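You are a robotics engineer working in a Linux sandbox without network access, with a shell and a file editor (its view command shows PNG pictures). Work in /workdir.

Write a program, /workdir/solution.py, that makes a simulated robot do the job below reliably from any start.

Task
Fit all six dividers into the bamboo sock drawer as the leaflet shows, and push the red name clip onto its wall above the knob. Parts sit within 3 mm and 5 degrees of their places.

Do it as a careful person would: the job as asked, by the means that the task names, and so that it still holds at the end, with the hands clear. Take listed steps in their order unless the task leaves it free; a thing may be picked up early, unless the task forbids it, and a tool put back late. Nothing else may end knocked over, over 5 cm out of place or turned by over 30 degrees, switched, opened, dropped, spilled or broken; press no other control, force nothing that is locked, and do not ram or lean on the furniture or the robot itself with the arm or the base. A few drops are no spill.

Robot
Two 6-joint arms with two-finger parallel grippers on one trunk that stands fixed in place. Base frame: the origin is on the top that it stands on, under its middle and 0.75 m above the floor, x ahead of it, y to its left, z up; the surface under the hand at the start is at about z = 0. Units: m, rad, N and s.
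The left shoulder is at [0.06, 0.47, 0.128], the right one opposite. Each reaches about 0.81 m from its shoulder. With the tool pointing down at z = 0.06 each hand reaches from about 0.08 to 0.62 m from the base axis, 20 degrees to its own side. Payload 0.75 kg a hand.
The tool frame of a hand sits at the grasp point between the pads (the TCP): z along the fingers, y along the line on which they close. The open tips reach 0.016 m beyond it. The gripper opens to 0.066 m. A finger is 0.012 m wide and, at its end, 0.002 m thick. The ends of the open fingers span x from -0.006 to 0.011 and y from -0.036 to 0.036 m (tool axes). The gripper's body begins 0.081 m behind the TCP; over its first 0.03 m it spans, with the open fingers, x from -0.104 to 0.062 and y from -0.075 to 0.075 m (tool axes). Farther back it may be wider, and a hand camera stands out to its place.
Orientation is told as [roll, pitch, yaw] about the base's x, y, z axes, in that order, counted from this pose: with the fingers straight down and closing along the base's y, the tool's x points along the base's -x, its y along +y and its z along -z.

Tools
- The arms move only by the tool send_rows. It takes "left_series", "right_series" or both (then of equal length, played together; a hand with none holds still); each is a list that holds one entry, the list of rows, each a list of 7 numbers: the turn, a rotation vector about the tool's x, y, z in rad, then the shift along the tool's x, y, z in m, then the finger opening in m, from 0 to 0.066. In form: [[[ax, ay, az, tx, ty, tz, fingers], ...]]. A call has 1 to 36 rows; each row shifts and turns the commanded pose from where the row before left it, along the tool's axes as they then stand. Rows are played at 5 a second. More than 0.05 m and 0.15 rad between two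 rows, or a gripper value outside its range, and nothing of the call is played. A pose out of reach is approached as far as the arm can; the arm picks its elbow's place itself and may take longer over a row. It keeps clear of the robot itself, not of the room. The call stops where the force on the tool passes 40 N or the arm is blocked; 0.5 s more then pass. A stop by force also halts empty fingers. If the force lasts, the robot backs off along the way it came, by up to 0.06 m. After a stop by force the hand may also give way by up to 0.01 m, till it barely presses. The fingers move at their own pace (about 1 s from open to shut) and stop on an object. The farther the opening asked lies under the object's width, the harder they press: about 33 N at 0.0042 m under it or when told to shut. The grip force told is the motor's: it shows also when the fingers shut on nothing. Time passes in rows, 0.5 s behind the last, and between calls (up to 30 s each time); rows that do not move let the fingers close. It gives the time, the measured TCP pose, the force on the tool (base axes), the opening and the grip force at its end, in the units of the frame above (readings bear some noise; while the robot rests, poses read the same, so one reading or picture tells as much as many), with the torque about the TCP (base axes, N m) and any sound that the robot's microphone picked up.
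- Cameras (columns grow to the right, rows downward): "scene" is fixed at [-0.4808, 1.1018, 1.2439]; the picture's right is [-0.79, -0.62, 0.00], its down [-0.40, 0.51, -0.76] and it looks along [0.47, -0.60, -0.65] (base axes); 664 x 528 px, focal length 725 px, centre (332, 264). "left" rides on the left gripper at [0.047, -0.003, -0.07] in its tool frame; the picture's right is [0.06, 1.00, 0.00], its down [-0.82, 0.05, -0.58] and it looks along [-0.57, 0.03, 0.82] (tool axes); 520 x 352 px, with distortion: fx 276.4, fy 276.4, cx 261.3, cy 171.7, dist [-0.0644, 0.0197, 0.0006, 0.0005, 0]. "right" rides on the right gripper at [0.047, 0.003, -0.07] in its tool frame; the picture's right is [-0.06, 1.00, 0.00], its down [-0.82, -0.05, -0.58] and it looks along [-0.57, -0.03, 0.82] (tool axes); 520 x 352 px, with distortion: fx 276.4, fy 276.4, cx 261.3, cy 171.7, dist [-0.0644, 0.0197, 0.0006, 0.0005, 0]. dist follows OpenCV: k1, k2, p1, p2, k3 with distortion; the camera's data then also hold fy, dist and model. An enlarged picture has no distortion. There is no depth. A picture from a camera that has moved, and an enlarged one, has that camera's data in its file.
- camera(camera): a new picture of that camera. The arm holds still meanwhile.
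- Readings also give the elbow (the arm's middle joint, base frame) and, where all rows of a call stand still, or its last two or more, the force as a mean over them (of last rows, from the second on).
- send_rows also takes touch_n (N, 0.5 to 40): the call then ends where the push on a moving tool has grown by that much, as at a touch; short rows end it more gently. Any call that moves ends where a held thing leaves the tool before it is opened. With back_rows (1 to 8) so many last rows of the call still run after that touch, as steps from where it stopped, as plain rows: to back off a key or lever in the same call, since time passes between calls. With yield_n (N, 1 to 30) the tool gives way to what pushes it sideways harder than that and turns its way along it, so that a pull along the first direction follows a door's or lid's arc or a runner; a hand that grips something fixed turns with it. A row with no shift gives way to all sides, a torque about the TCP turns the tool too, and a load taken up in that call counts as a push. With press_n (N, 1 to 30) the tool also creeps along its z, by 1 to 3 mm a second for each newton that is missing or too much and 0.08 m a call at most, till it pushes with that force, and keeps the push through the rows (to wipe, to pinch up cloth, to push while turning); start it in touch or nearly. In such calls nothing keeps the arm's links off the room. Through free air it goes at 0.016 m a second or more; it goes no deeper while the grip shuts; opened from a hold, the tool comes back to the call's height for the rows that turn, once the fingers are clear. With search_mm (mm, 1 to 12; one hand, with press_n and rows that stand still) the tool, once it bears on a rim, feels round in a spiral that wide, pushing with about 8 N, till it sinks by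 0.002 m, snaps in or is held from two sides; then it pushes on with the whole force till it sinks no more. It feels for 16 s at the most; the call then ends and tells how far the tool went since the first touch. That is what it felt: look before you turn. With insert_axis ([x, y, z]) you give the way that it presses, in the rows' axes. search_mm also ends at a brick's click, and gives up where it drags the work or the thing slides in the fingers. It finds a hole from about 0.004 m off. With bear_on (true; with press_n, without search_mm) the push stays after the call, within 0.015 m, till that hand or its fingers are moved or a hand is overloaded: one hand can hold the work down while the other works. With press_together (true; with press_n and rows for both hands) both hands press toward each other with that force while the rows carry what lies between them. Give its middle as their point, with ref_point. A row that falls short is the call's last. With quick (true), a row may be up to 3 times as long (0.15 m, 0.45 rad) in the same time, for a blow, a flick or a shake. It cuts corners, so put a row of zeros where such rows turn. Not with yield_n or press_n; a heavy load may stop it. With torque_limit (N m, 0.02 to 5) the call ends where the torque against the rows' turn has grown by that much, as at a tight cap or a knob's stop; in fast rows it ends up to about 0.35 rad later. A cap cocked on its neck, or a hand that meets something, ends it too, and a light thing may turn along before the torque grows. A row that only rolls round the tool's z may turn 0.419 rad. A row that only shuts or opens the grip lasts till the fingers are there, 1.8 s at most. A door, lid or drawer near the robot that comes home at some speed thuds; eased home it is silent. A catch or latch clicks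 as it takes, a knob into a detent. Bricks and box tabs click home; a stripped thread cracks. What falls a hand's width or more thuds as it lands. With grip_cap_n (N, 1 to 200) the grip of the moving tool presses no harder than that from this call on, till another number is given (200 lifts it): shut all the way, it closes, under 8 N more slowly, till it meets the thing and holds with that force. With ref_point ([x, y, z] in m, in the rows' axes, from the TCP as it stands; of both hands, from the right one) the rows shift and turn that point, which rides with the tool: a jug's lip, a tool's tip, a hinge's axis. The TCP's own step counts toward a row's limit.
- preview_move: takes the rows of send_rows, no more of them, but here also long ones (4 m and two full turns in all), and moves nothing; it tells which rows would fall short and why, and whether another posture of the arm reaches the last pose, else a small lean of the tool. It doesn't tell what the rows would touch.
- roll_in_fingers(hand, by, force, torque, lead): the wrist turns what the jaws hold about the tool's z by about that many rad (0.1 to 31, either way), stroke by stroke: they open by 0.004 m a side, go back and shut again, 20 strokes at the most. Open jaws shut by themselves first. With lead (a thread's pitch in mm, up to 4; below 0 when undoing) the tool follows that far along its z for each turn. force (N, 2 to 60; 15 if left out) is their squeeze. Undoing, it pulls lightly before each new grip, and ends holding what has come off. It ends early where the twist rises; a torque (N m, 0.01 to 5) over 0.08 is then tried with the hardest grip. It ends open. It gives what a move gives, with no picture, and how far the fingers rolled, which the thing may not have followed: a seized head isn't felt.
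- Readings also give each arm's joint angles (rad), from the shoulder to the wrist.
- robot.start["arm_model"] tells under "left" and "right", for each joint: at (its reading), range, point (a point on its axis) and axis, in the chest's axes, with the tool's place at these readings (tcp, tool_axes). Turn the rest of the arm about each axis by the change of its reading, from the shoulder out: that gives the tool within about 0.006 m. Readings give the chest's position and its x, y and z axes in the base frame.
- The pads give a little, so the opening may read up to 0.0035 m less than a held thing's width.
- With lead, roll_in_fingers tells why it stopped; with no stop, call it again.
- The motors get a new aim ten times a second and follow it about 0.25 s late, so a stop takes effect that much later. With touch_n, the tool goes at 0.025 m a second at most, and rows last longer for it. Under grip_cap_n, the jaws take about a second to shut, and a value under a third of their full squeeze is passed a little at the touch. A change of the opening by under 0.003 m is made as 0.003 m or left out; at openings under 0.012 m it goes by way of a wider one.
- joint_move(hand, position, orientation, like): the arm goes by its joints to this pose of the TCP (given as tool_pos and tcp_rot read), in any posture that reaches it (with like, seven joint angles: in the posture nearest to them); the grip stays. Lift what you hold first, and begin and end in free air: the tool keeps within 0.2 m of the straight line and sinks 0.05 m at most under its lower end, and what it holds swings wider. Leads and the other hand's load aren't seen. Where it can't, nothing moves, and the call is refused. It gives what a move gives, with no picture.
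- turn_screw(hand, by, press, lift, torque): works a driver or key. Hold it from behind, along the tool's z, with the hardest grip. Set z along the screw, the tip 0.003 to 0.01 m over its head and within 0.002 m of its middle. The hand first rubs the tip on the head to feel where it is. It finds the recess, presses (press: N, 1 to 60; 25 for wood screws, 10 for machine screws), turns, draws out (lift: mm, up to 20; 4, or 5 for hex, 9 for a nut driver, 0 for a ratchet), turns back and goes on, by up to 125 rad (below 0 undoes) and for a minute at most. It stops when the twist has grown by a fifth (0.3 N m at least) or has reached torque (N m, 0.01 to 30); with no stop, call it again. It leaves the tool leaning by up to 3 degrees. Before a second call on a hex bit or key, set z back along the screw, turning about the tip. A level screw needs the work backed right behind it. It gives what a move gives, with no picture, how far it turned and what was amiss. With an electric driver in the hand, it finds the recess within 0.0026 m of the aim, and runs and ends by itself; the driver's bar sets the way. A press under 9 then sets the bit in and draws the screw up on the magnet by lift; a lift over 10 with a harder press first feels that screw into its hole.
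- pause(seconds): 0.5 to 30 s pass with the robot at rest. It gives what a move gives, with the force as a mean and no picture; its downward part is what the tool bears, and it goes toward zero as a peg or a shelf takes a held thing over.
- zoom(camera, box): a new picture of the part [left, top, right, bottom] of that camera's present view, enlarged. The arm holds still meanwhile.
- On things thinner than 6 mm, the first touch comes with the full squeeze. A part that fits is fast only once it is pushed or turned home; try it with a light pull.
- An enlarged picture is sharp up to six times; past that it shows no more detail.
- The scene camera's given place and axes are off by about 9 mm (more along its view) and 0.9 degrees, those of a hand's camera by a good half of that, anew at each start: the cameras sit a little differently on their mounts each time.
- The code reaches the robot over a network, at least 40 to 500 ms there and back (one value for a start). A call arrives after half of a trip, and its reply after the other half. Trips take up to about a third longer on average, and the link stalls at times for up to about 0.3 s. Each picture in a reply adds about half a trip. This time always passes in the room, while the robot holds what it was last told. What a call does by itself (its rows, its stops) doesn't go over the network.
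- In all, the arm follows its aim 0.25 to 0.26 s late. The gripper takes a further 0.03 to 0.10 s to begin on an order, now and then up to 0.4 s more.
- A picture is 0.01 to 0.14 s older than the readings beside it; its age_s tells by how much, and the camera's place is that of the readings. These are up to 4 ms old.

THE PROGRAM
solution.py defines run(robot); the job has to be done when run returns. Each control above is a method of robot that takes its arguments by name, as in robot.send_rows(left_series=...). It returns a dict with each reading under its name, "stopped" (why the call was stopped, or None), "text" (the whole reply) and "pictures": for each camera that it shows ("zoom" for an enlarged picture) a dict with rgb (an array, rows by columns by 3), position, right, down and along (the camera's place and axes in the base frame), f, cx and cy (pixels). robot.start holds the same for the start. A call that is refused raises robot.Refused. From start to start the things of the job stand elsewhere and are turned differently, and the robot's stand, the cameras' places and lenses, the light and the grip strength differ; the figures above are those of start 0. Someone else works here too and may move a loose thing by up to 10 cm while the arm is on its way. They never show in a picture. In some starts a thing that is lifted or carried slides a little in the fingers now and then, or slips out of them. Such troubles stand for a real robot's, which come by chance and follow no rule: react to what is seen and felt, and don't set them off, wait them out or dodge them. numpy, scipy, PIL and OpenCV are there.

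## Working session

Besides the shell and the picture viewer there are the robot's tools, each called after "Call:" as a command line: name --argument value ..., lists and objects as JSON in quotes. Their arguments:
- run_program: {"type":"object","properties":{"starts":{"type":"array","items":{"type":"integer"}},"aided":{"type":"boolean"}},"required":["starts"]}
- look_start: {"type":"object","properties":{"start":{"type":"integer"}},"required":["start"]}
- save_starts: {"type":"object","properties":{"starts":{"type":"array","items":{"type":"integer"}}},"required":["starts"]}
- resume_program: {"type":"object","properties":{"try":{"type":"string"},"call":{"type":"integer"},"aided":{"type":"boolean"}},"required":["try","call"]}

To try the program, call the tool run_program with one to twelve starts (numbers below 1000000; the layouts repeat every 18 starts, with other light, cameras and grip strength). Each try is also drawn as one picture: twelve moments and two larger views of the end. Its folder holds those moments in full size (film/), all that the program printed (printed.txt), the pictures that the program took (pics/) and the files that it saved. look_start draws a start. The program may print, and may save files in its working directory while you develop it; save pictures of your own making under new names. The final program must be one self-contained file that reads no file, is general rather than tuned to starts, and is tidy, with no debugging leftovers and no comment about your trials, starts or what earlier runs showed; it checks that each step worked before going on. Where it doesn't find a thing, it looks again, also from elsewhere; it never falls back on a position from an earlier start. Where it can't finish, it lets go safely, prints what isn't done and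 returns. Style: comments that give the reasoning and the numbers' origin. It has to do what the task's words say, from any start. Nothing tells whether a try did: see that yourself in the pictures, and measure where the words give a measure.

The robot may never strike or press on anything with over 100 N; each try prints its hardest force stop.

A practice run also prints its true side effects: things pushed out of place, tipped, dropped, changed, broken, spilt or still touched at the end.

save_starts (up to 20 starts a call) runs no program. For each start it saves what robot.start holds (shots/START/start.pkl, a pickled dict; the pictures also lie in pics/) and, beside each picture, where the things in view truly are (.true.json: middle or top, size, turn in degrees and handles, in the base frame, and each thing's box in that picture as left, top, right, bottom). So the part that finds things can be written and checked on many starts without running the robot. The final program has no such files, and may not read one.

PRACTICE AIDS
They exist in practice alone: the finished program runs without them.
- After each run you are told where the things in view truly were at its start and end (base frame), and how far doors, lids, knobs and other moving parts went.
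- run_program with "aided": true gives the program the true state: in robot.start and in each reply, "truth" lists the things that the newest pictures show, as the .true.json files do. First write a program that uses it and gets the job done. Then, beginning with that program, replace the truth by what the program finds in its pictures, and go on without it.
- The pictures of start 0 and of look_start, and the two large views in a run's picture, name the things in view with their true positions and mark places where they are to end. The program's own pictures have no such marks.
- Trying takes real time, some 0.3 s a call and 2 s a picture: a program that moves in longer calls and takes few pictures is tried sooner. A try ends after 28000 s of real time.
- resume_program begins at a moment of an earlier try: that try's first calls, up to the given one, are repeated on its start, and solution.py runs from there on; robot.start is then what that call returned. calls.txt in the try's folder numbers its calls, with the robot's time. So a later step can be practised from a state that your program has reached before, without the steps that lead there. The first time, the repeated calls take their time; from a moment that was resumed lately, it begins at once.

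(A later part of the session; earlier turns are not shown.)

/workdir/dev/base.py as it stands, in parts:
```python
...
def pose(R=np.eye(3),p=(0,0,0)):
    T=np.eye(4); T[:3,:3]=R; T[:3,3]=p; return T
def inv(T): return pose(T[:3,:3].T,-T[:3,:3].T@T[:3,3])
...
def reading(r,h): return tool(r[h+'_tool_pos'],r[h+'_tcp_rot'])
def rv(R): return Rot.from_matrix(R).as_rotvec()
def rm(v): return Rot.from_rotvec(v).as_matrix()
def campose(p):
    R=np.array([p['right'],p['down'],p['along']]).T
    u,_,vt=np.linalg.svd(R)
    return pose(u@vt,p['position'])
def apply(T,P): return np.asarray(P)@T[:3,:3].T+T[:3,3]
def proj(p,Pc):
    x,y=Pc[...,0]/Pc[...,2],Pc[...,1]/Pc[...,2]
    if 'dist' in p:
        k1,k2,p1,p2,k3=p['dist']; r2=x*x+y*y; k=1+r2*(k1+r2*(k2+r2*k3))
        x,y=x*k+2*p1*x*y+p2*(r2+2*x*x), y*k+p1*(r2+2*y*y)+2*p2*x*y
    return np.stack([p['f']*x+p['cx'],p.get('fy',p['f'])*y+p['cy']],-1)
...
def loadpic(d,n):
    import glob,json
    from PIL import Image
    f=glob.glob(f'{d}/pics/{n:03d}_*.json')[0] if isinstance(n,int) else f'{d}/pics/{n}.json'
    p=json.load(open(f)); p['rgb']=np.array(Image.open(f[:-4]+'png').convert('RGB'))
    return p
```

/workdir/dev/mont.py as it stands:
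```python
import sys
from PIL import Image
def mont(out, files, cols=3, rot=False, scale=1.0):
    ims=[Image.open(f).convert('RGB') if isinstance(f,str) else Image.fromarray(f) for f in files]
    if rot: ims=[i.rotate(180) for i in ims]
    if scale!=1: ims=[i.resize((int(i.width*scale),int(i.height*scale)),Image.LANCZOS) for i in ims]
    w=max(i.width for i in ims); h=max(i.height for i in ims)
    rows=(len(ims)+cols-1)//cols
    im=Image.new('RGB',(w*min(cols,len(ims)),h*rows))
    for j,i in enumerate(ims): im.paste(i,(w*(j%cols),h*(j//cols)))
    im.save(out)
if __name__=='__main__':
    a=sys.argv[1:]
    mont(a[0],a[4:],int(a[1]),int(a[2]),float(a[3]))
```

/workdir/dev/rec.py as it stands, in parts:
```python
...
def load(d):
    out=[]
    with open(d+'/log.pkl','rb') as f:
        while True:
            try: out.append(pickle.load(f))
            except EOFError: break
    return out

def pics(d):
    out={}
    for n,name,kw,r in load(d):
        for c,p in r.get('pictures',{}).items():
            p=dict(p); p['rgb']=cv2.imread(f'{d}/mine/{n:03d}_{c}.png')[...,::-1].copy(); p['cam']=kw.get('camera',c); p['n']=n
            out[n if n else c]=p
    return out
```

View /workdir/pics/a.png

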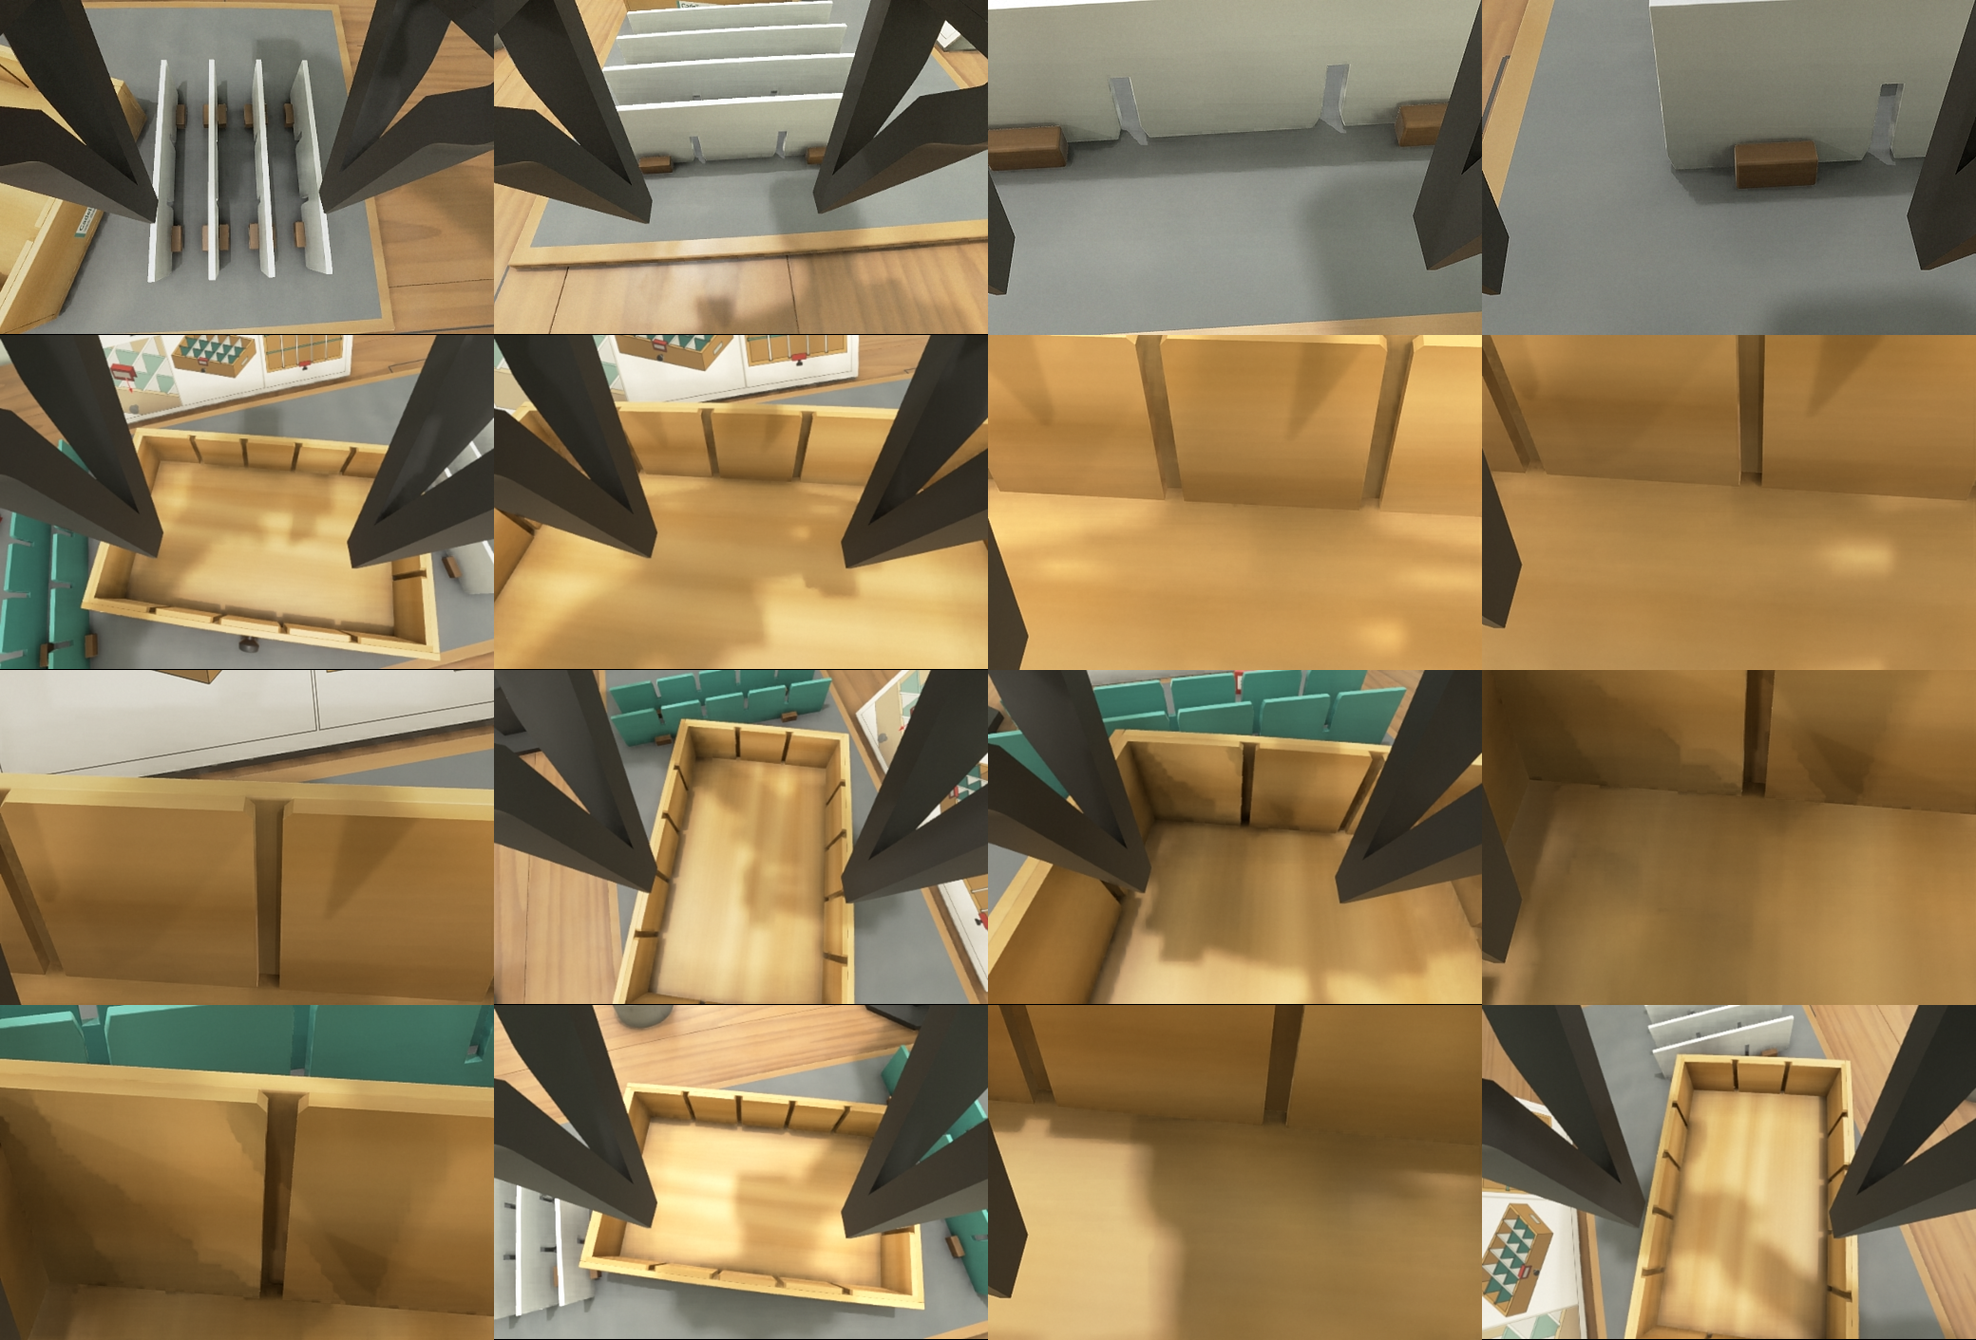

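View /workdir/pics/b.png

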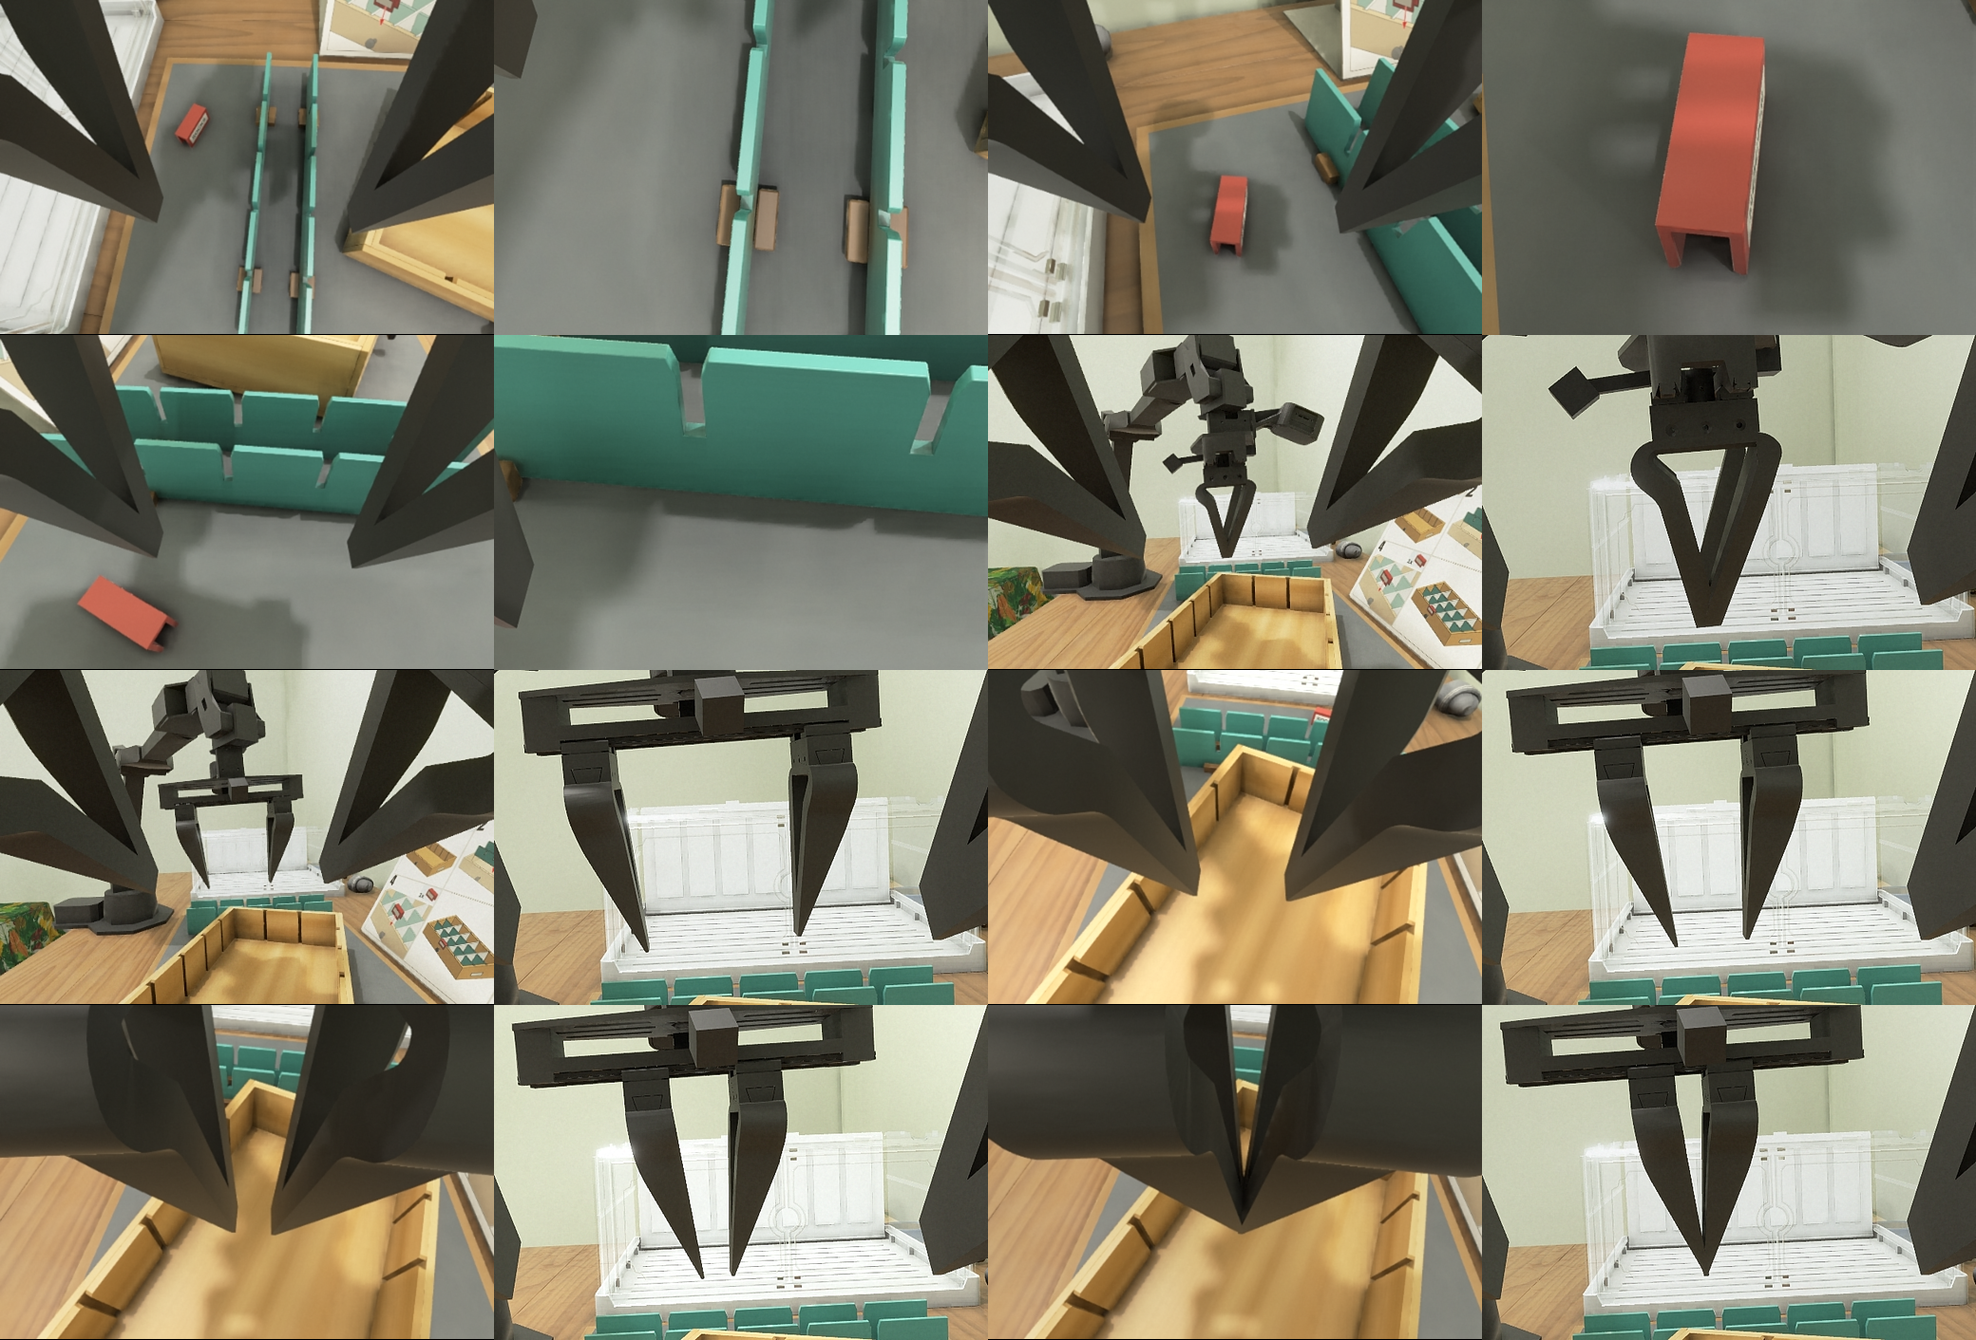

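```bash
cd /workdir; cat > dev/fing0.py <<'EOF'
import sys; sys.path.insert(0,'/workdir/dev')
from base import *
import pickle
from mont import mont
out=[]
for h in ('left','right'):
    acc=[]
    for i in range(18):
        s=pickle.load(open(f'shots/{i}/start.pkl','rb'))
        p=s['pictures'][h]; acc.append(p['rgb'].astype(float))
        M=inv(reading(s,h))@campose(p)
        if i<4: print(h,i,np.round(M[:3,3]*1000,1),np.round(rv(M[:3,:3]),3),p['f'],p['cx'],p['cy'],p['dist'])
    out.append(np.mean(acc,0).astype(np.uint8))
mont('pics/a.png',out,2,False,1.5)
EOF
python3 dev/fing0.py
```

```text
left 0 [ 47.3  -2.7 -70.1] [-0.49  -0.462  1.458] 276.4 261.3 171.7 [-0.0644  0.0197  0.0006  0.0005  0.    ]
left 1 [ 47.2  -2.6 -70.1] [-0.489 -0.463  1.459] 276.4 261.3 171.7 [-0.0644  0.0197  0.0006  0.0005  0.    ]
left 2 [ 47.8  -2.9 -69.9] [-0.49  -0.462  1.458] 276.4 261.3 171.7 [-0.0644  0.0197  0.0006  0.0005  0.    ]
left 3 [ 47.6  -3.  -70.2] [-0.49  -0.463  1.458] 276.4 261.3 171.7 [-0.0644  0.0197  0.0006  0.0005  0.    ]
right 0 [ 48.5   3.  -70.2] [-0.468 -0.498  1.575] 276.4 261.3 171.7 [-0.0644  0.0197  0.0006  0.0005  0.    ]
right 1 [ 47.9   3.3 -70.2] [-0.469 -0.5    1.576] 276.4 261.3 171.7 [-0.0644  0.0197  0.0006  0.0005  0.    ]
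right 2 [ 47.9   1.7 -70.3] [-0.468 -0.499  1.573] 276.4 261.3 171.7 [-0.0644  0.0197  0.0006  0.0005  0.    ]
right 3 [ 47.6   1.6 -70.3] [-0.469 -0.499  1.572] 276.4 261.3 171.7 [-0.0644  0.0197  0.0006  0.0005  0.    ]
```

View /workdir/pics/a.png

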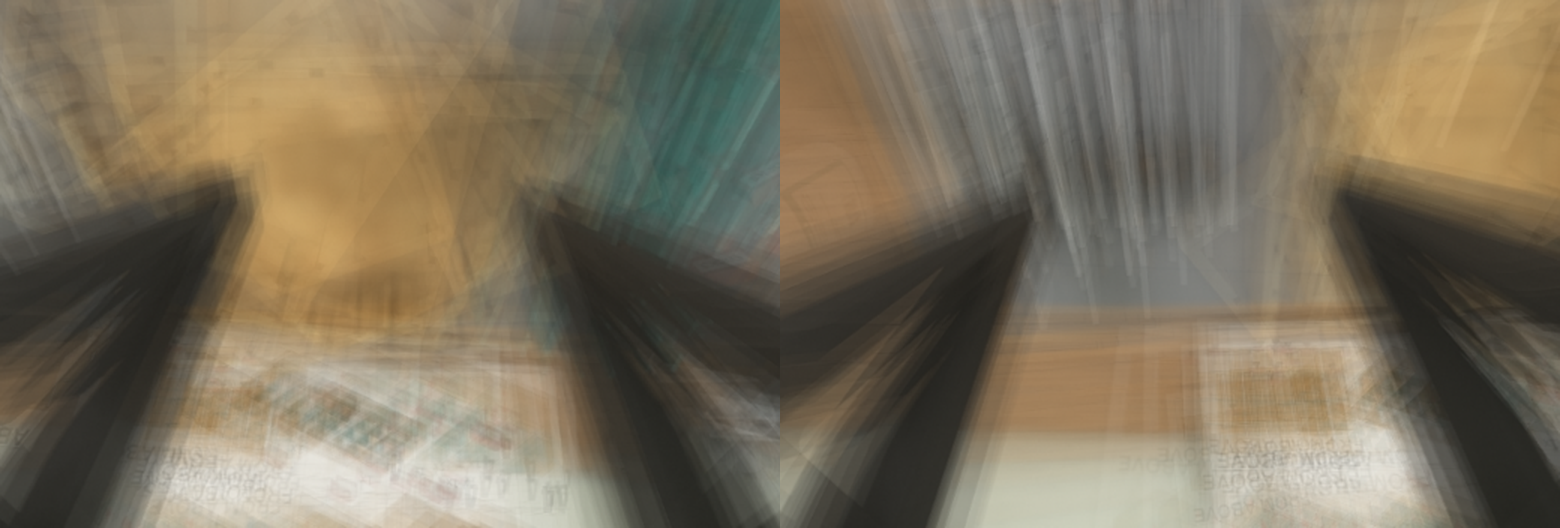

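```bash
cd /workdir; cat > dev/kin0.py <<'EOF'
import sys; sys.path.insert(0,'/workdir/dev')
from base import *
import rec
np.set_printoptions(precision=2,suppress=True,linewidth=200)
L=rec.load('runs/005_start2')
s=L[0][3]
J=[0,1,3,4,5,6]
def mk(h):
    m=s['arm_model'][h]; c=np.array(s['chest position'])
    at=np.array(m['at'])[J]; pt=np.array(m['point'])[J]+c; ax=np.array(m['axis'])[J]; ax/=np.linalg.norm(ax,axis=1)[:,None]
    T0=pose(Rot.from_matrix(np.array(m['tool_axes']).T).as_matrix(),np.array(m['tcp'])+c)
    def fk(q):
        T=np.eye(4)
        for a,p,d in zip(ax,pt,q-at):
            R=rm(a*d); T=T@pose(R,p-R@p)
        return T@T0
    return fk
fk={h:mk(h) for h in ('left','right')}
for h in fk: print(np.round(fk[h](np.zeros(6))*1000,1))
last=s
for n,name,kw,r in L:
    if 'time' in r: last=r
    if name=='camera':
        h=kw['camera']; T=reading(last,h); M=inv(T)@campose(r['pictures'][h])
        q=np.array(last[h+'_joint angles'])[J]
        E=inv(fk[h](q))@T
        print(n,h,M[:3,3]*1000,rv(M[:3,:3])*1000,'fk err',E[:3,3]*1000,rv(E[:3,:3])*1000,q)
EOF
python3 dev/kin0.py
```

```text
[[1000.     0.8   -0.8  119.3]
 [  -0.8 1000.    -0.   470.1]
 [   0.8    0.  1000.   927.6]
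 [   0.     0.     0.  1000. ]]
[[1000.    -0.7   -0.6  119.6]
 [   0.7 1000.    -0.1 -469.9]
 [   0.6    0.1 1000.   927.7]
 [   0.     0.     0.  1000. ]]
3 right [ 47.88   1.62 -70.16] [-467.53 -498.44 1573.85] fk err [ 0.1  -0.16 -0.13] [ 0.34 -1.59 -0.75] [0.77 0.24 1.44 0.2  1.72 0.78]
7 right [ 48.55   3.55 -70.44] [-468.6  -496.22 1572.7 ] fk err [ 0.03 -0.2   0.13] [-0.73  0.    2.24] [ 0.45 -0.01  2.02  0.    1.16 -1.12]
11 right [ 48.32   3.22 -70.64] [-467.17 -496.78 1572.74] fk err [0.07 0.45 0.36] [-2.96 -0.49  0.69] [ 0.45 -0.27  2.37  0.21  0.99 -1.23]
15 left [ 47.61  -3.2  -70.19] [-488.85 -463.06 1458.59] fk err [-0.13  0.35 -0.06] [ 0.19 -0.32 -2.81] [0.86 0.56 0.67 0.17 2.19 0.59]
18 left [ 47.82  -3.28 -70.57] [-490.6  -462.44 1456.65] fk err [-0.13  0.48  0.79] [-1.31  1.06  0.47] [0.86 0.49 1.26 0.   1.43 0.52]
22 left [ 47.45  -3.05 -70.13] [-490.18 -463.19 1458.9 ] fk err [-0.09 -0.11  0.31] [ 1.1   0.16 -1.17] [0.78 0.52 1.25 0.   1.39 0.43]
28 left [ 47.21  -2.41 -70.43] [-488.33 -460.76 1457.81] fk err [0.33 0.08 0.09] [-0.21 -0.5   1.36] [0.85 0.49 0.77 0.26 1.74 2.13]
31 left [ 47.37  -2.19 -70.13] [-488.7  -460.13 1459.19] fk err [ 0.38 -0.1   0.18] [-0.1   0.18 -1.07] [0.86 0.49 1.26 0.   1.43 2.09]
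35 left [ 47.38  -2.29 -70.11] [-488.28 -460.18 1458.19] fk err [0.49 0.01 0.28] [-1.   -0.57  1.58] [0.71 0.29 1.66 0.   1.24 1.94]
41 left [ 47.1   -2.59 -70.18] [-490.15 -458.93 1459.28] fk err [ 0.3  -0.26 -0.46] [ 0.2   0.5  -1.64] [ 0.87  0.47  0.81 -0.14  1.62 -2.64]
44 left [ 46.62  -2.64 -70.08] [-491.57 -459.95 1459.8 ] fk err [0.62 0.05 0.12] [-0.64  0.68 -2.25] [ 0.87  0.47  1.26 -0.    1.43 -2.63]
48 left [ 46.86  -2.68 -70.2 ] [-490.94 -459.01 1458.94] fk err [ 0.38 -0.02  0.09] [ 0.27  0.47 -0.78] [ 0.95  0.47  1.37  0.    1.34 -2.54]
54 left [ 47.07  -3.31 -70.27] [-489.99 -461.08 1457.23] fk err [0.32 0.3  0.07] [-1.12 -1.43  0.65] [ 0.88  0.55  0.68 -0.29  2.07 -1.17]
57 left [ 47.05  -3.4  -70.01] [-492.36 -461.92 1459.03] fk err [ 0.21 -0.18 -0.25] [ 1.6  -0.07 -0.02] [ 0.87  0.5   1.26 -0.    1.44 -1.06]
61 left [ 47.1   -3.34 -69.89] [-492.69 -461.41 1457.5 ] fk err [ 0.2   0.12 -0.43] [0.4  0.94 0.65] [ 0.97  0.81  0.74  0.    1.61 -0.95]
67 left [ 47.75  -2.96 -70.45] [-489.12 -462.1  1459.5 ] fk err [-0.24  0.35  0.2 ] [ 0.64 -0.81 -1.68] [ 0.27 -0.03  1.6   0.08  1.89  0.28]
71 left [ 47.91  -2.93 -70.1 ] [-489.72 -464.34 1458.33] fk err [-0.26 -0.17 -0.02] [-0.95  0.7  -0.21] [-0.03  0.1   1.82  0.    1.23 -0.38]
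75 left [ 47.21  -3.48 -70.13] [-491.25 -462.04 1458.74] fk err [ 0.24  0.13 -0.11] [-0.39 -0.15 -1.2 ] [ 0.03  0.03  1.94  0.    1.2  -1.54]
81 right [ 47.71   3.67 -70.98] [-468.09 -497.95 1574.11] fk err [-0.34  0.29 -0.24] [-2.32  0.62 -2.17] [ 0.59 -0.01  1.8   0.89  0.99 -1.36]
86 right [ 47.98   3.46 -71.14] [-466.96 -496.31 1574.67] fk err [0.38 0.15 0.34] [-1.82  0.42 -0.84] [ 0.59 -0.01  1.8   0.9   0.99 -1.36]
89 left [ 47.31  -2.34 -70.4 ] [-488.63 -460.66 1458.32] fk err [ 0.05  0.11 -0.03] [ 0.14 -0.52  1.47] [0.93 0.47 1.01 0.   1.67 2.5 ]
92 left [ 47.31  -2.34 -70.2 ] [-488.51 -460.79 1458.38] fk err [ 0.24  0.01 -0.24] [ 0.14 -0.52  1.47] [0.93 0.47 1.01 0.   1.67 2.5 ]
95 left [ 47.31  -2.38 -70.2 ] [-489.91 -459.53 1458.98] fk err [ 0.34 -0.09 -0.14] [ 2.14 -0.52  1.47] [0.93 0.47 1.01 0.   1.67 2.5 ]
```

```bash
cd /workdir; cat > dev/vis.py <<'EOF'
import numpy as np, cv2
from base import *
MM=1e-3
# looks: (top, side)
LOOKS={'mat':((125,125,125),(125,125,125)),'table':((185,135,92),(150,100,60)),'ply':((205,160,100),(150,105,60)),
 'bamboo':((245,205,125),(175,125,55)),'floor':((220,172,102),(175,125,55)),'groove':((140,100,50),(100,65,25)),
 'green':((120,200,175),(55,125,105)),'white':((235,235,235),(160,160,152)),'red':((215,90,75),(150,45,40)),
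 'dark':((55,50,47),(45,42,40)),'block':((150,110,80),(90,60,40)),'label':((200,195,185),(170,160,145)),'none':((150,150,140),(150,150,140))}
MAT={k:i for i,k in enumerate(LOOKS)}
MIX=np.array([[1/3,1.5,0],[1/3,-1.5,1.2],[1/3,0,-1.2]],np.float32)
def feat(rgb): return np.log(np.asarray(rgb,np.float32)+12)@MIX
LOOK=feat(list(LOOKS.values()))
class Shape:
    def __init__(s,boxes,edges,counts=None):
        s.lo=np.array([[min(b[0]),min(b[1]),min(b[2])] for b in boxes])*MM
        s.hi=np.array([[max(b[0]),max(b[1]),max(b[2])] for b in boxes])*MM
        s.mat=np.array([MAT[b[3]] for b in boxes])
        E=np.array(edges,float).reshape(-1,2,3)*MM
        s.counts=counts if counts is not None else np.maximum(np.round(np.linalg.norm(E[:,1]-E[:,0],axis=1)/(1.0*MM)).astype(int),1)
        s.edge=np.repeat(np.arange(len(E)),s.counts)
        s.rank=np.concatenate([np.arange(n)-n//2 for n in s.counts]) if len(E) else np.zeros(0,int)
        t=(s.rank+s.counts[s.edge]//2+.5)/s.counts[s.edge]
        d=(E[:,1]-E[:,0])[s.edge]
        s.P=E[s.edge,0]+t[:,None]*d; s.D=d/np.linalg.norm(d,axis=1)[:,None]
def line(x,y,z):
    """a line along the one axis that is given as a pair"""
    return [[v[k] if isinstance(v,tuple) else v for v in (x,y,z)] for k in (0,1)]
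DR=dict(L=165,W=105,H=72,wall=6,lin=5,Hl=71,floor=6,gw=7,px=62,py=63,cham=3)
def drawer(p=DR,counts=None):
    L,W,H,wall,lin,Hl,fl,gw=[p[k] for k in 'L W H wall lin Hl floor gw'.split()]
    B=[((-L+1,L-1),(-W+1,W-1),(0,fl),'floor')]; E=[]
    for ax,(A,C,gs) in enumerate(((L,W,np.array([-1.5,-.5,.5,1.5])*p['px']),(W,L,np.array([-.5,.5])*p['py']))):
        sw=(lambda a,b,*r:(a,b,*r)) if ax==0 else (lambda a,b,*r:(b,a,*r))
        for s in (-1,1):
            o,m,i=s*C,s*(C-wall),s*(C-wall-lin)
            B.append(sw((-A,A),(o,m),(0,H),'bamboo'))
            E+=[line(*sw((-A+2,A-2),o,H)),line(*sw((-A+2,A-2),o,0))]
            if ax==0: E+=[line(k*A,o,(3,H-3)) for k in (-1,1)]
            cuts=np.r_[-A+wall,np.ravel([(g-gw/2,g+gw/2) for g in gs]),A-wall].reshape(-1,2)
            for a,b in cuts:
                B.append(sw((a,b),(m,i),(0,Hl),'bamboo'))
                E+=[line(*sw((a+7,b-7),i,Hl)),line(*sw((a+7,b-7),i,fl))]
            for g in gs:
                B+=[sw((g-gw/2,g+gw/2),(m,m-s*.05),(fl,Hl-.1),'groove')]+[sw((g+k*gw/2,g+k*(gw/2-.05)),(m,i+s*.05),(fl,Hl-.1),'groove') for k in (-1,1)]
                E+=[line(*sw(g+k*gw/2,i,(fl+4,Hl-5))) for k in (-1,1)]
    B+=[((-10,10),(-W-20,-W-9),(26,46),'dark'),((-4,4),(-W-9,-W),(32,40),'dark')]
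    return Shape(B,E,counts)
LG=dict(L=157.5,T=2.5,H=58,pitch=62,sw=7,sd=29)
SH=dict(L=97.5,T=2.5,H=58,pitch=63,sw=7,sd=29)
def divider(long,p=None,counts=None):
    p=p or (LG if long else SH)
    L,T,H,sw,sd=[p[k] for k in 'L T H sw sd'.split()]
    gs=np.array([-1.5,-.5,.5,1.5] if long else [-.5,.5])*p['pitch']; m='green' if long else 'white'
    back,root,mouth=(0,H-sd,H) if long else (H,sd,0)
    B=[((-L,L),(-T,T),(back,root),m)]; E=[]
    cuts=np.r_[-L,np.ravel([(g-sw/2,g+sw/2) for g in gs]),L].reshape(-1,2)
    B+=[((a,b),(-T,T),(0,H),m) for a,b in cuts]
    u=np.sign(mouth-root)
    for y in (-T,T):
        E+=[line((-L+4,L-4),y,back)]+[line((a+4,b-4),y,mouth) for a,b in cuts]+[line(x,y,(5,H-2)) for x in (-L,L)]
        E+=[line(g+k*sw/2,y,(root+2*u,mouth-6*u)) for g in gs for k in (-1,1)]
        E+=[line((g-2,g+2),y,root) for g in gs]
    E+=[line(x,(-T+1,T-1),H) for x in (-L,L)]
    return Shape(B,E,counts)
CL=dict(L=24,W=9,H=26,leg=3,top=3)
def clip(p=CL,counts=None):
    L,W,H,leg,top=[p[k] for k in 'L W H leg top'.split()]
    B=[((-L,L),(-W,W),(H-top,H),'red')]+[((-L,L),(s*W,s*(W-leg)),(0,H),'red') for s in (-1,1)]; E=[]
    for s in (-1,1):
        E+=[line((-L+1,L-1),s*W,z) for z in (0,H)]+[line(s*L,(-W+1,W-1),H),line(s*L,(-W+leg+1,W-leg-1),H-top)]
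        E+=[line(x,s*W,(1,H-1)) for x in (-L,L)]+[line(x,s*(W-leg),(4,H-top-1)) for x in (-L,L)]
    return Shape(B,E,counts)
BO=dict(X=190,Y=430,rim=10)
def board(p=BO,counts=None):
    X,Y,r=p['X'],p['Y'],p['rim']
    B=[((-X,X),(-Y,Y),(-1,0),'mat'),((-X-r,X+r),(-Y-r,Y+r),(-9,-1),'ply'),((-500,450),(-1200,1200),(-30,-9),'table')]
    E=[line(s*X,(-Y+3,Y-3),0) for s in (-1,1)]+[line((-X+3,X-3),s*Y,0) for s in (-1,1)]
    return Shape(B,E,counts)
class Body:
    def __init__(s,name,shape,T): s.name,s.shape,s.T=name,shape,T
def upright(x,y,yaw,z=0.009): return pose(rm([0,0,yaw]),[x,y,z])
def cast(o,d,bodies):
    best=np.full(len(d),np.inf); mat=np.full(len(d),MAT['none']); side=np.zeros(len(d),int)
    for b in bodies:
        R=b.T[:3,:3]; ol=((o-b.T[:3,3])@R).astype(np.float32); dl=(d@R).astype(np.float32)
        k=1/np.where(np.abs(dl)<1e-9,1e-9,dl); lo,hi=(b.shape.lo-ol).astype(np.float32),(b.shape.hi-ol).astype(np.float32)
        t0,t1=lo.min(0)*k,hi.max(0)*k
        far=np.maximum(t0,t1).min(1)
        i=np.flatnonzero((np.minimum(t0,t1).max(1)<=far)&(far>0))
        if not len(i): continue
        t0,t1=lo.T[:,None,:]*k[i].T[:,:,None],hi.T[:,None,:]*k[i].T[:,:,None]
        n3=np.minimum(t0,t1); near=n3.max(0); near[(near>np.maximum(t0,t1).min(0))|(near<=0)]=np.inf
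        j=near.argmin(1); r=np.arange(len(i)); t=near[r,j]; w=t<best[i]
        best[i[w]]=t[w]; mat[i[w]]=b.shape.mat[j[w]]
        a=n3[:,r,j].argmax(0)
        side[i[w]]=(-np.sign(dl[i,a])*R[2,a]<0.7)[w]
    return best,mat,side
class Pic:
    def __init__(s,p):
        s.p=p; s.rgb=p['rgb']; s.f=p['f']; s.given=campose(p); s.T=s.given.copy(); s.h,s.w=s.rgb.shape[:2]
        s.soft=cv2.GaussianBlur(s.rgb.astype(np.float32),(0,0),0.7)
    def project(s,P,T=None):
        T=s.T if T is None else T
        return proj(s.p,(P-T[:3,3])@T[:3,:3])-OFF
    def at(s,uv,img=None):
        uv=uv.astype(np.float32)
        return cv2.remap(s.soft if img is None else img,uv[...,0],uv[...,1],cv2.INTER_LINEAR,borderMode=cv2.BORDER_REPLICATE)
OFF=0.5
def outline(pic,bodies,world,step=4):
    """visible edge points"""
    o=pic.T[:3,3]; out=[]
    for bi,b in enumerate(bodies):
        sh=b.shape; P=apply(b.T,sh.P); C=(P-o)@pic.T[:3,:3]
        i=np.flatnonzero((C[:,2]>0.02)&(np.hypot(C[:,0],C[:,1])<1.3*C[:,2]))
        uv=pic.project(P[i]); ok=(uv>3).all(1)&(uv<(pic.w-4,pic.h-4)).all(1); i,uv=i[ok],uv[ok]
        D=sh.D[i]@b.T[:3,:3].T
        t=pic.project(P[i]+D*MM)-uv; l=np.linalg.norm(t,axis=1)+1e-9
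        ok=(sh.rank[i]%np.ceil(step/l).astype(int)==0)&(l*sh.counts[sh.edge[i]]>1.5)
        i,uv,D,t=i[ok],uv[ok],D[ok],t[ok]/l[ok,None]
        out.append((np.full(len(i),bi),i,P[i],D,uv,t))
    B,I,P,D,uv,t=[np.concatenate(x) for x in zip(*out)]
    d=P-o; dist=np.linalg.norm(d,axis=1)
    N=np.cross(d,D); N*=(dist/pic.f/np.linalg.norm(N,axis=1))[:,None]
    n=np.c_[-t[:,1],t[:,0]]; n*=np.sign(((pic.project(P+N)-uv)*n).sum(1))[:,None]
    T,m,sd=[x.reshape(3,-1) for x in cast(o,np.r_[d,d+1.2*N,d-1.2*N],world)]
    e=LOOK[m[1],sd[1]]-LOOK[m[2],sd[2]]; size=np.linalg.norm(e,axis=1)
    ok=((1-T[0])*dist<0.7*MM)&(size>0.2)&(m!=MAT['dark']).all(0)&((1-T[1:].min(0))*dist<0.015)
    if hasattr(pic,'mask'): ok&=pic.mask[uv[:,1].round().astype(int),uv[:,0].round().astype(int)]==0
    return dict(B=B[ok],I=I[ok],P=P[ok],uv=uv[ok],n=n[ok],e=(e/(size[:,None]+1e-9))[ok],size=size[ok],m=m[1:,ok].T,sd=sd[1:,ok].T)
def strength(g,S,lead):
    e=S['e'][lead]; s=(g*e).sum(-1); c=s/(np.linalg.norm(g,axis=-1)+1e-6)
    return np.maximum(s,0)*np.clip((c-.3)/.4,0,1)
def match(pic,S,R):
    R=int(np.ceil(R)); k=np.arange(-R-2,R+2.01,0.5); n=S['n']; t=np.c_[n[:,1],-n[:,0]]
    uv=S['uv'][:,None]+k[None,:,None]*n[:,None]
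    prof=sum(pic.at(uv+a*t[:,None]) for a in (-1.2,0,1.2))/3
    mid=(prof[:,4:]+prof[:,:-4])/2; F=feat(prof)
    s=strength(F[:,4:]-F[:,:-4],S,np.s_[:,None]); k=k[2:-2]
    lin=s*(mid.mean(-1)+12)     # peak of the plain gradient: unbiased
    peak=(lin[:,1:-1]>=lin[:,:-2])&(lin[:,1:-1]>lin[:,2:])
    q=np.minimum(s/(0.35*S['size'][:,None]),1.0)+0.1*s
    sc=np.where(peak&(s[:,1:-1]>0.045),q[:,1:-1],0)*np.exp(-.5*(k[1:-1]/R)**2)
    j=sc.argmax(1)+1; r=np.arange(len(j)); a,b,c=lin[r,j-1],lin[r,j],lin[r,j+1]
    off=k[j]+0.25*(a-c)/np.minimum(a-2*b+c,-1e-6)
    w=np.where(sc.max(1)>0,np.minimum(q[r,j],1),0)
    return np.where(w>0,off,0),w
def jac(pic,S):
    """pixels across the edge for each metre that the point moves along the base's axes"""
    return np.stack([((pic.project(S['P']+1e-5*a)-S['uv'])*S['n']).sum(1)/1e-5 for a in np.eye(3)],1)
def nudge(T,x,about=None):
    c=T[:3,3] if about is None else about; R=rm(x[3:])
    return pose(R@T[:3,:3],R@(T[:3,3]-c)+c+x[:3])
def diff(T,T0): return np.r_[T[:3,3]-T0[:3,3],rv(T[:3,:3]@T0[:3,:3].T)]
def fitcam(pic,bodies,world,ranges=(6,4,3,2,2),sig=(0.02,0.1),T0=None):
    T0=pic.T.copy() if T0 is None else T0; L=np.diag(1/np.repeat(sig,3)**2)
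    for R in ranges:
        S=outline(pic,bodies,world)
        if len(S['P'])<10: return 0,0,0
        off,w=match(pic,S,R); G=jac(pic,S); J=-np.c_[G,np.cross(S['P']-pic.T[:3,3],G)]
        x=np.zeros(6); d=diff(pic.T,T0)
        for c in np.geomspace(R,max(R/4,.5),6):
            W=w/(1+((off-J@x)/c)**2)**2
            x=np.linalg.solve(J.T@(W[:,None]*J)+L,J.T@(W*off)-L@d)
        pic.T=nudge(pic.T,x)
    res=off-J@x; good=(w>0)&(np.abs(res)<1)
    return (w*good).mean(),np.sqrt((res[good]**2).mean()),len(w)
def sweep(pic,bodies,world,R=40,rolls=(-.09,-.06,-.03,0,.03,.06,.09),zs=(-.02,-.01,0,.01,.02),k=2,top=3):
    F=feat(cv2.GaussianBlur(pic.soft,(0,0),0.5*k))[::k,::k]
    gx,gy=np.gradient(F,axis=1)*2,np.gradient(F,axis=0)*2
    S=outline(pic,bodies,world,step=8); r=R//k; m=r+int(50/k)
    gx,gy=[np.pad(g,((m,m),(m,m),(0,0))) for g in (gx,gy)]
    hyp=[pic.T@pose(rm([0,0,a]),[0,0,z]) for a in rolls for z in zs]
    c=np.round(S['uv']/k).astype(int)
    U=np.clip(np.round(np.array([pic.project(S['P'],T) for T in hyp])/k).astype(int)-c,r-m,m-r)+m-r
    acc=np.zeros((len(hyp),2*r+1,2*r+1),np.float32)
    for i,(u,v) in enumerate(c):
        g=gx[v:v+2*m+1,u:u+2*m+1]*np.float32(S['n'][i,0])+gy[v:v+2*m+1,u:u+2*m+1]*np.float32(S['n'][i,1])
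        s=np.minimum(strength(g,S,i)/(0.35*S['size'][i]),1)
        acc+=np.lib.stride_tricks.sliding_window_view(s,(2*r+1,2*r+1))[U[:,i,1],U[:,i,0]]
    out=[]
    for _ in range(top):
        h,v,u=np.unravel_index(acc.argmax(),acc.shape)
        # turn the camera so that the model moves by this many pixels
        T=hyp[h]; want=pic.project(S['P'],T)+np.array([u-r,v-r])*k
        for _ in range(3):
            a=pic.project(S['P'],T); J=np.stack([(pic.project(S['P'],nudge(T,1e-5*e))-a).ravel()/1e-5 for e in np.eye(6)],1)
            L=np.diag(1/np.repeat([.01,.08],3)**2)*len(a)*2
            T=nudge(T,np.linalg.solve(J.T@J+L,J.T@(want-a).ravel()-L@diff(T,hyp[h])))
        out.append((acc[h,v,u]/len(c),T)); acc[:,max(v-2,0):v+3,max(u-2,0):u+3]=0
    return out
def locate(pic,bodies,world,**kw):
    best=None; T0=pic.T.copy()
    for sc,T in sweep(pic,bodies,world,**kw):
        pic.T=T; q=fitcam(pic,bodies,world,ranges=(8,5,3,2,2),T0=T0)
        if best is None or q[0]>best[0][0]: best=(q,pic.T.copy())
    pic.T=best[1]; return best[0]
def draw(pic,bodies,world,k=2):
    S=outline(pic,bodies,world); off,w=match(pic,S,2)
    im=cv2.resize(pic.rgb,None,fx=k,fy=k,interpolation=cv2.INTER_CUBIC)
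    for uv,o,ww in zip(S['uv'],off,w):
        cv2.circle(im,tuple(np.round(((uv+.5)*k-.5)*8).astype(int)),8,(0,0,255) if ww>0 and abs(o)<1 else (255,0,0),-1,cv2.LINE_AA,3)
    return im
def from_truth(things):
    W=[]
    for t in things:
        n=t['name']
        if 'yaw' not in t: continue
        T=upright(*t['centre'][:2],np.radians(t['yaw']))
        if n=='bamboo sock drawer': W.append(Body('drawer',drawer(),T@pose(p=[0,.01,0])))
        if n=='long divider': W.append(Body('long',divider(1),T))
        if n=='short divider': W.append(Body('short',divider(0),T))
        if n=='red name clip': W.append(Body('clip',clip(),T))
        if n=='grey work board': W.append(Body('board',board(),upright(*t['centre'][:2],0)))
    return W
EOF
cat > dev/t1.py <<'EOF'
import sys,time; sys.path.insert(0,'/workdir/dev')
from vis import *
import rec,json
from mont import mont
np.set_printoptions(precision=2,suppress=True,linewidth=200)
W=from_truth(json.load(open('shots/2/pics/000_scene.true.json'))['things'])
ims=[]
T=None
for n in (13,14):
    pic=Pic(loadpic('runs/003_start2',n)); t=time.time()
    if T is not None: pic.T=T
    print(locate(pic,W,W,rolls=(-.02,0,.02),zs=(-.02,0,.02)),diff(pic.T,pic.given)*1000,time.time()-t); T=pic.T
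    ims.append(draw(pic,W,W,1.5))
P=rec.pics('runs/005_start2')
for n in (15,28):
    pic=Pic(P[n]); t=time.time()
    pic.mask=cv2.dilate(cv2.morphologyEx((pic.rgb.max(2)<75).astype(np.uint8),cv2.MORPH_OPEN,np.ones((9,9))),np.ones((11,11)))
    print(locate(pic,W,W),diff(pic.T,pic.given)*1000,time.time()-t)
    ims.append(draw(pic,W,W,1.9))
mont('pics/a.png',ims,2)
EOF
python3 dev/t1.py
```

```text
(np.float32(0.78588897), np.float64(0.4024412503881371), 1317) [-12.75   0.55  -5.27  -2.94 -21.38  -4.39] 0.771425724029541
(np.float32(0.64225787), np.float64(0.4540988097917351), 1416) [ -7.29  -2.35  -9.88   4.52 -17.54  -6.82] 1.058511734008789
(np.float32(0.6596933), np.float64(0.4945398897339023), 781) [ -3.65  -7.87  -8.7   26.7  -62.91  68.73] 0.7117578983306885
(np.float32(0.6506702), np.float64(0.38056321403419463), 777) [ -3.96  -4.11  -6.21  10.82 -26.62  66.  ] 0.59220290184021
```

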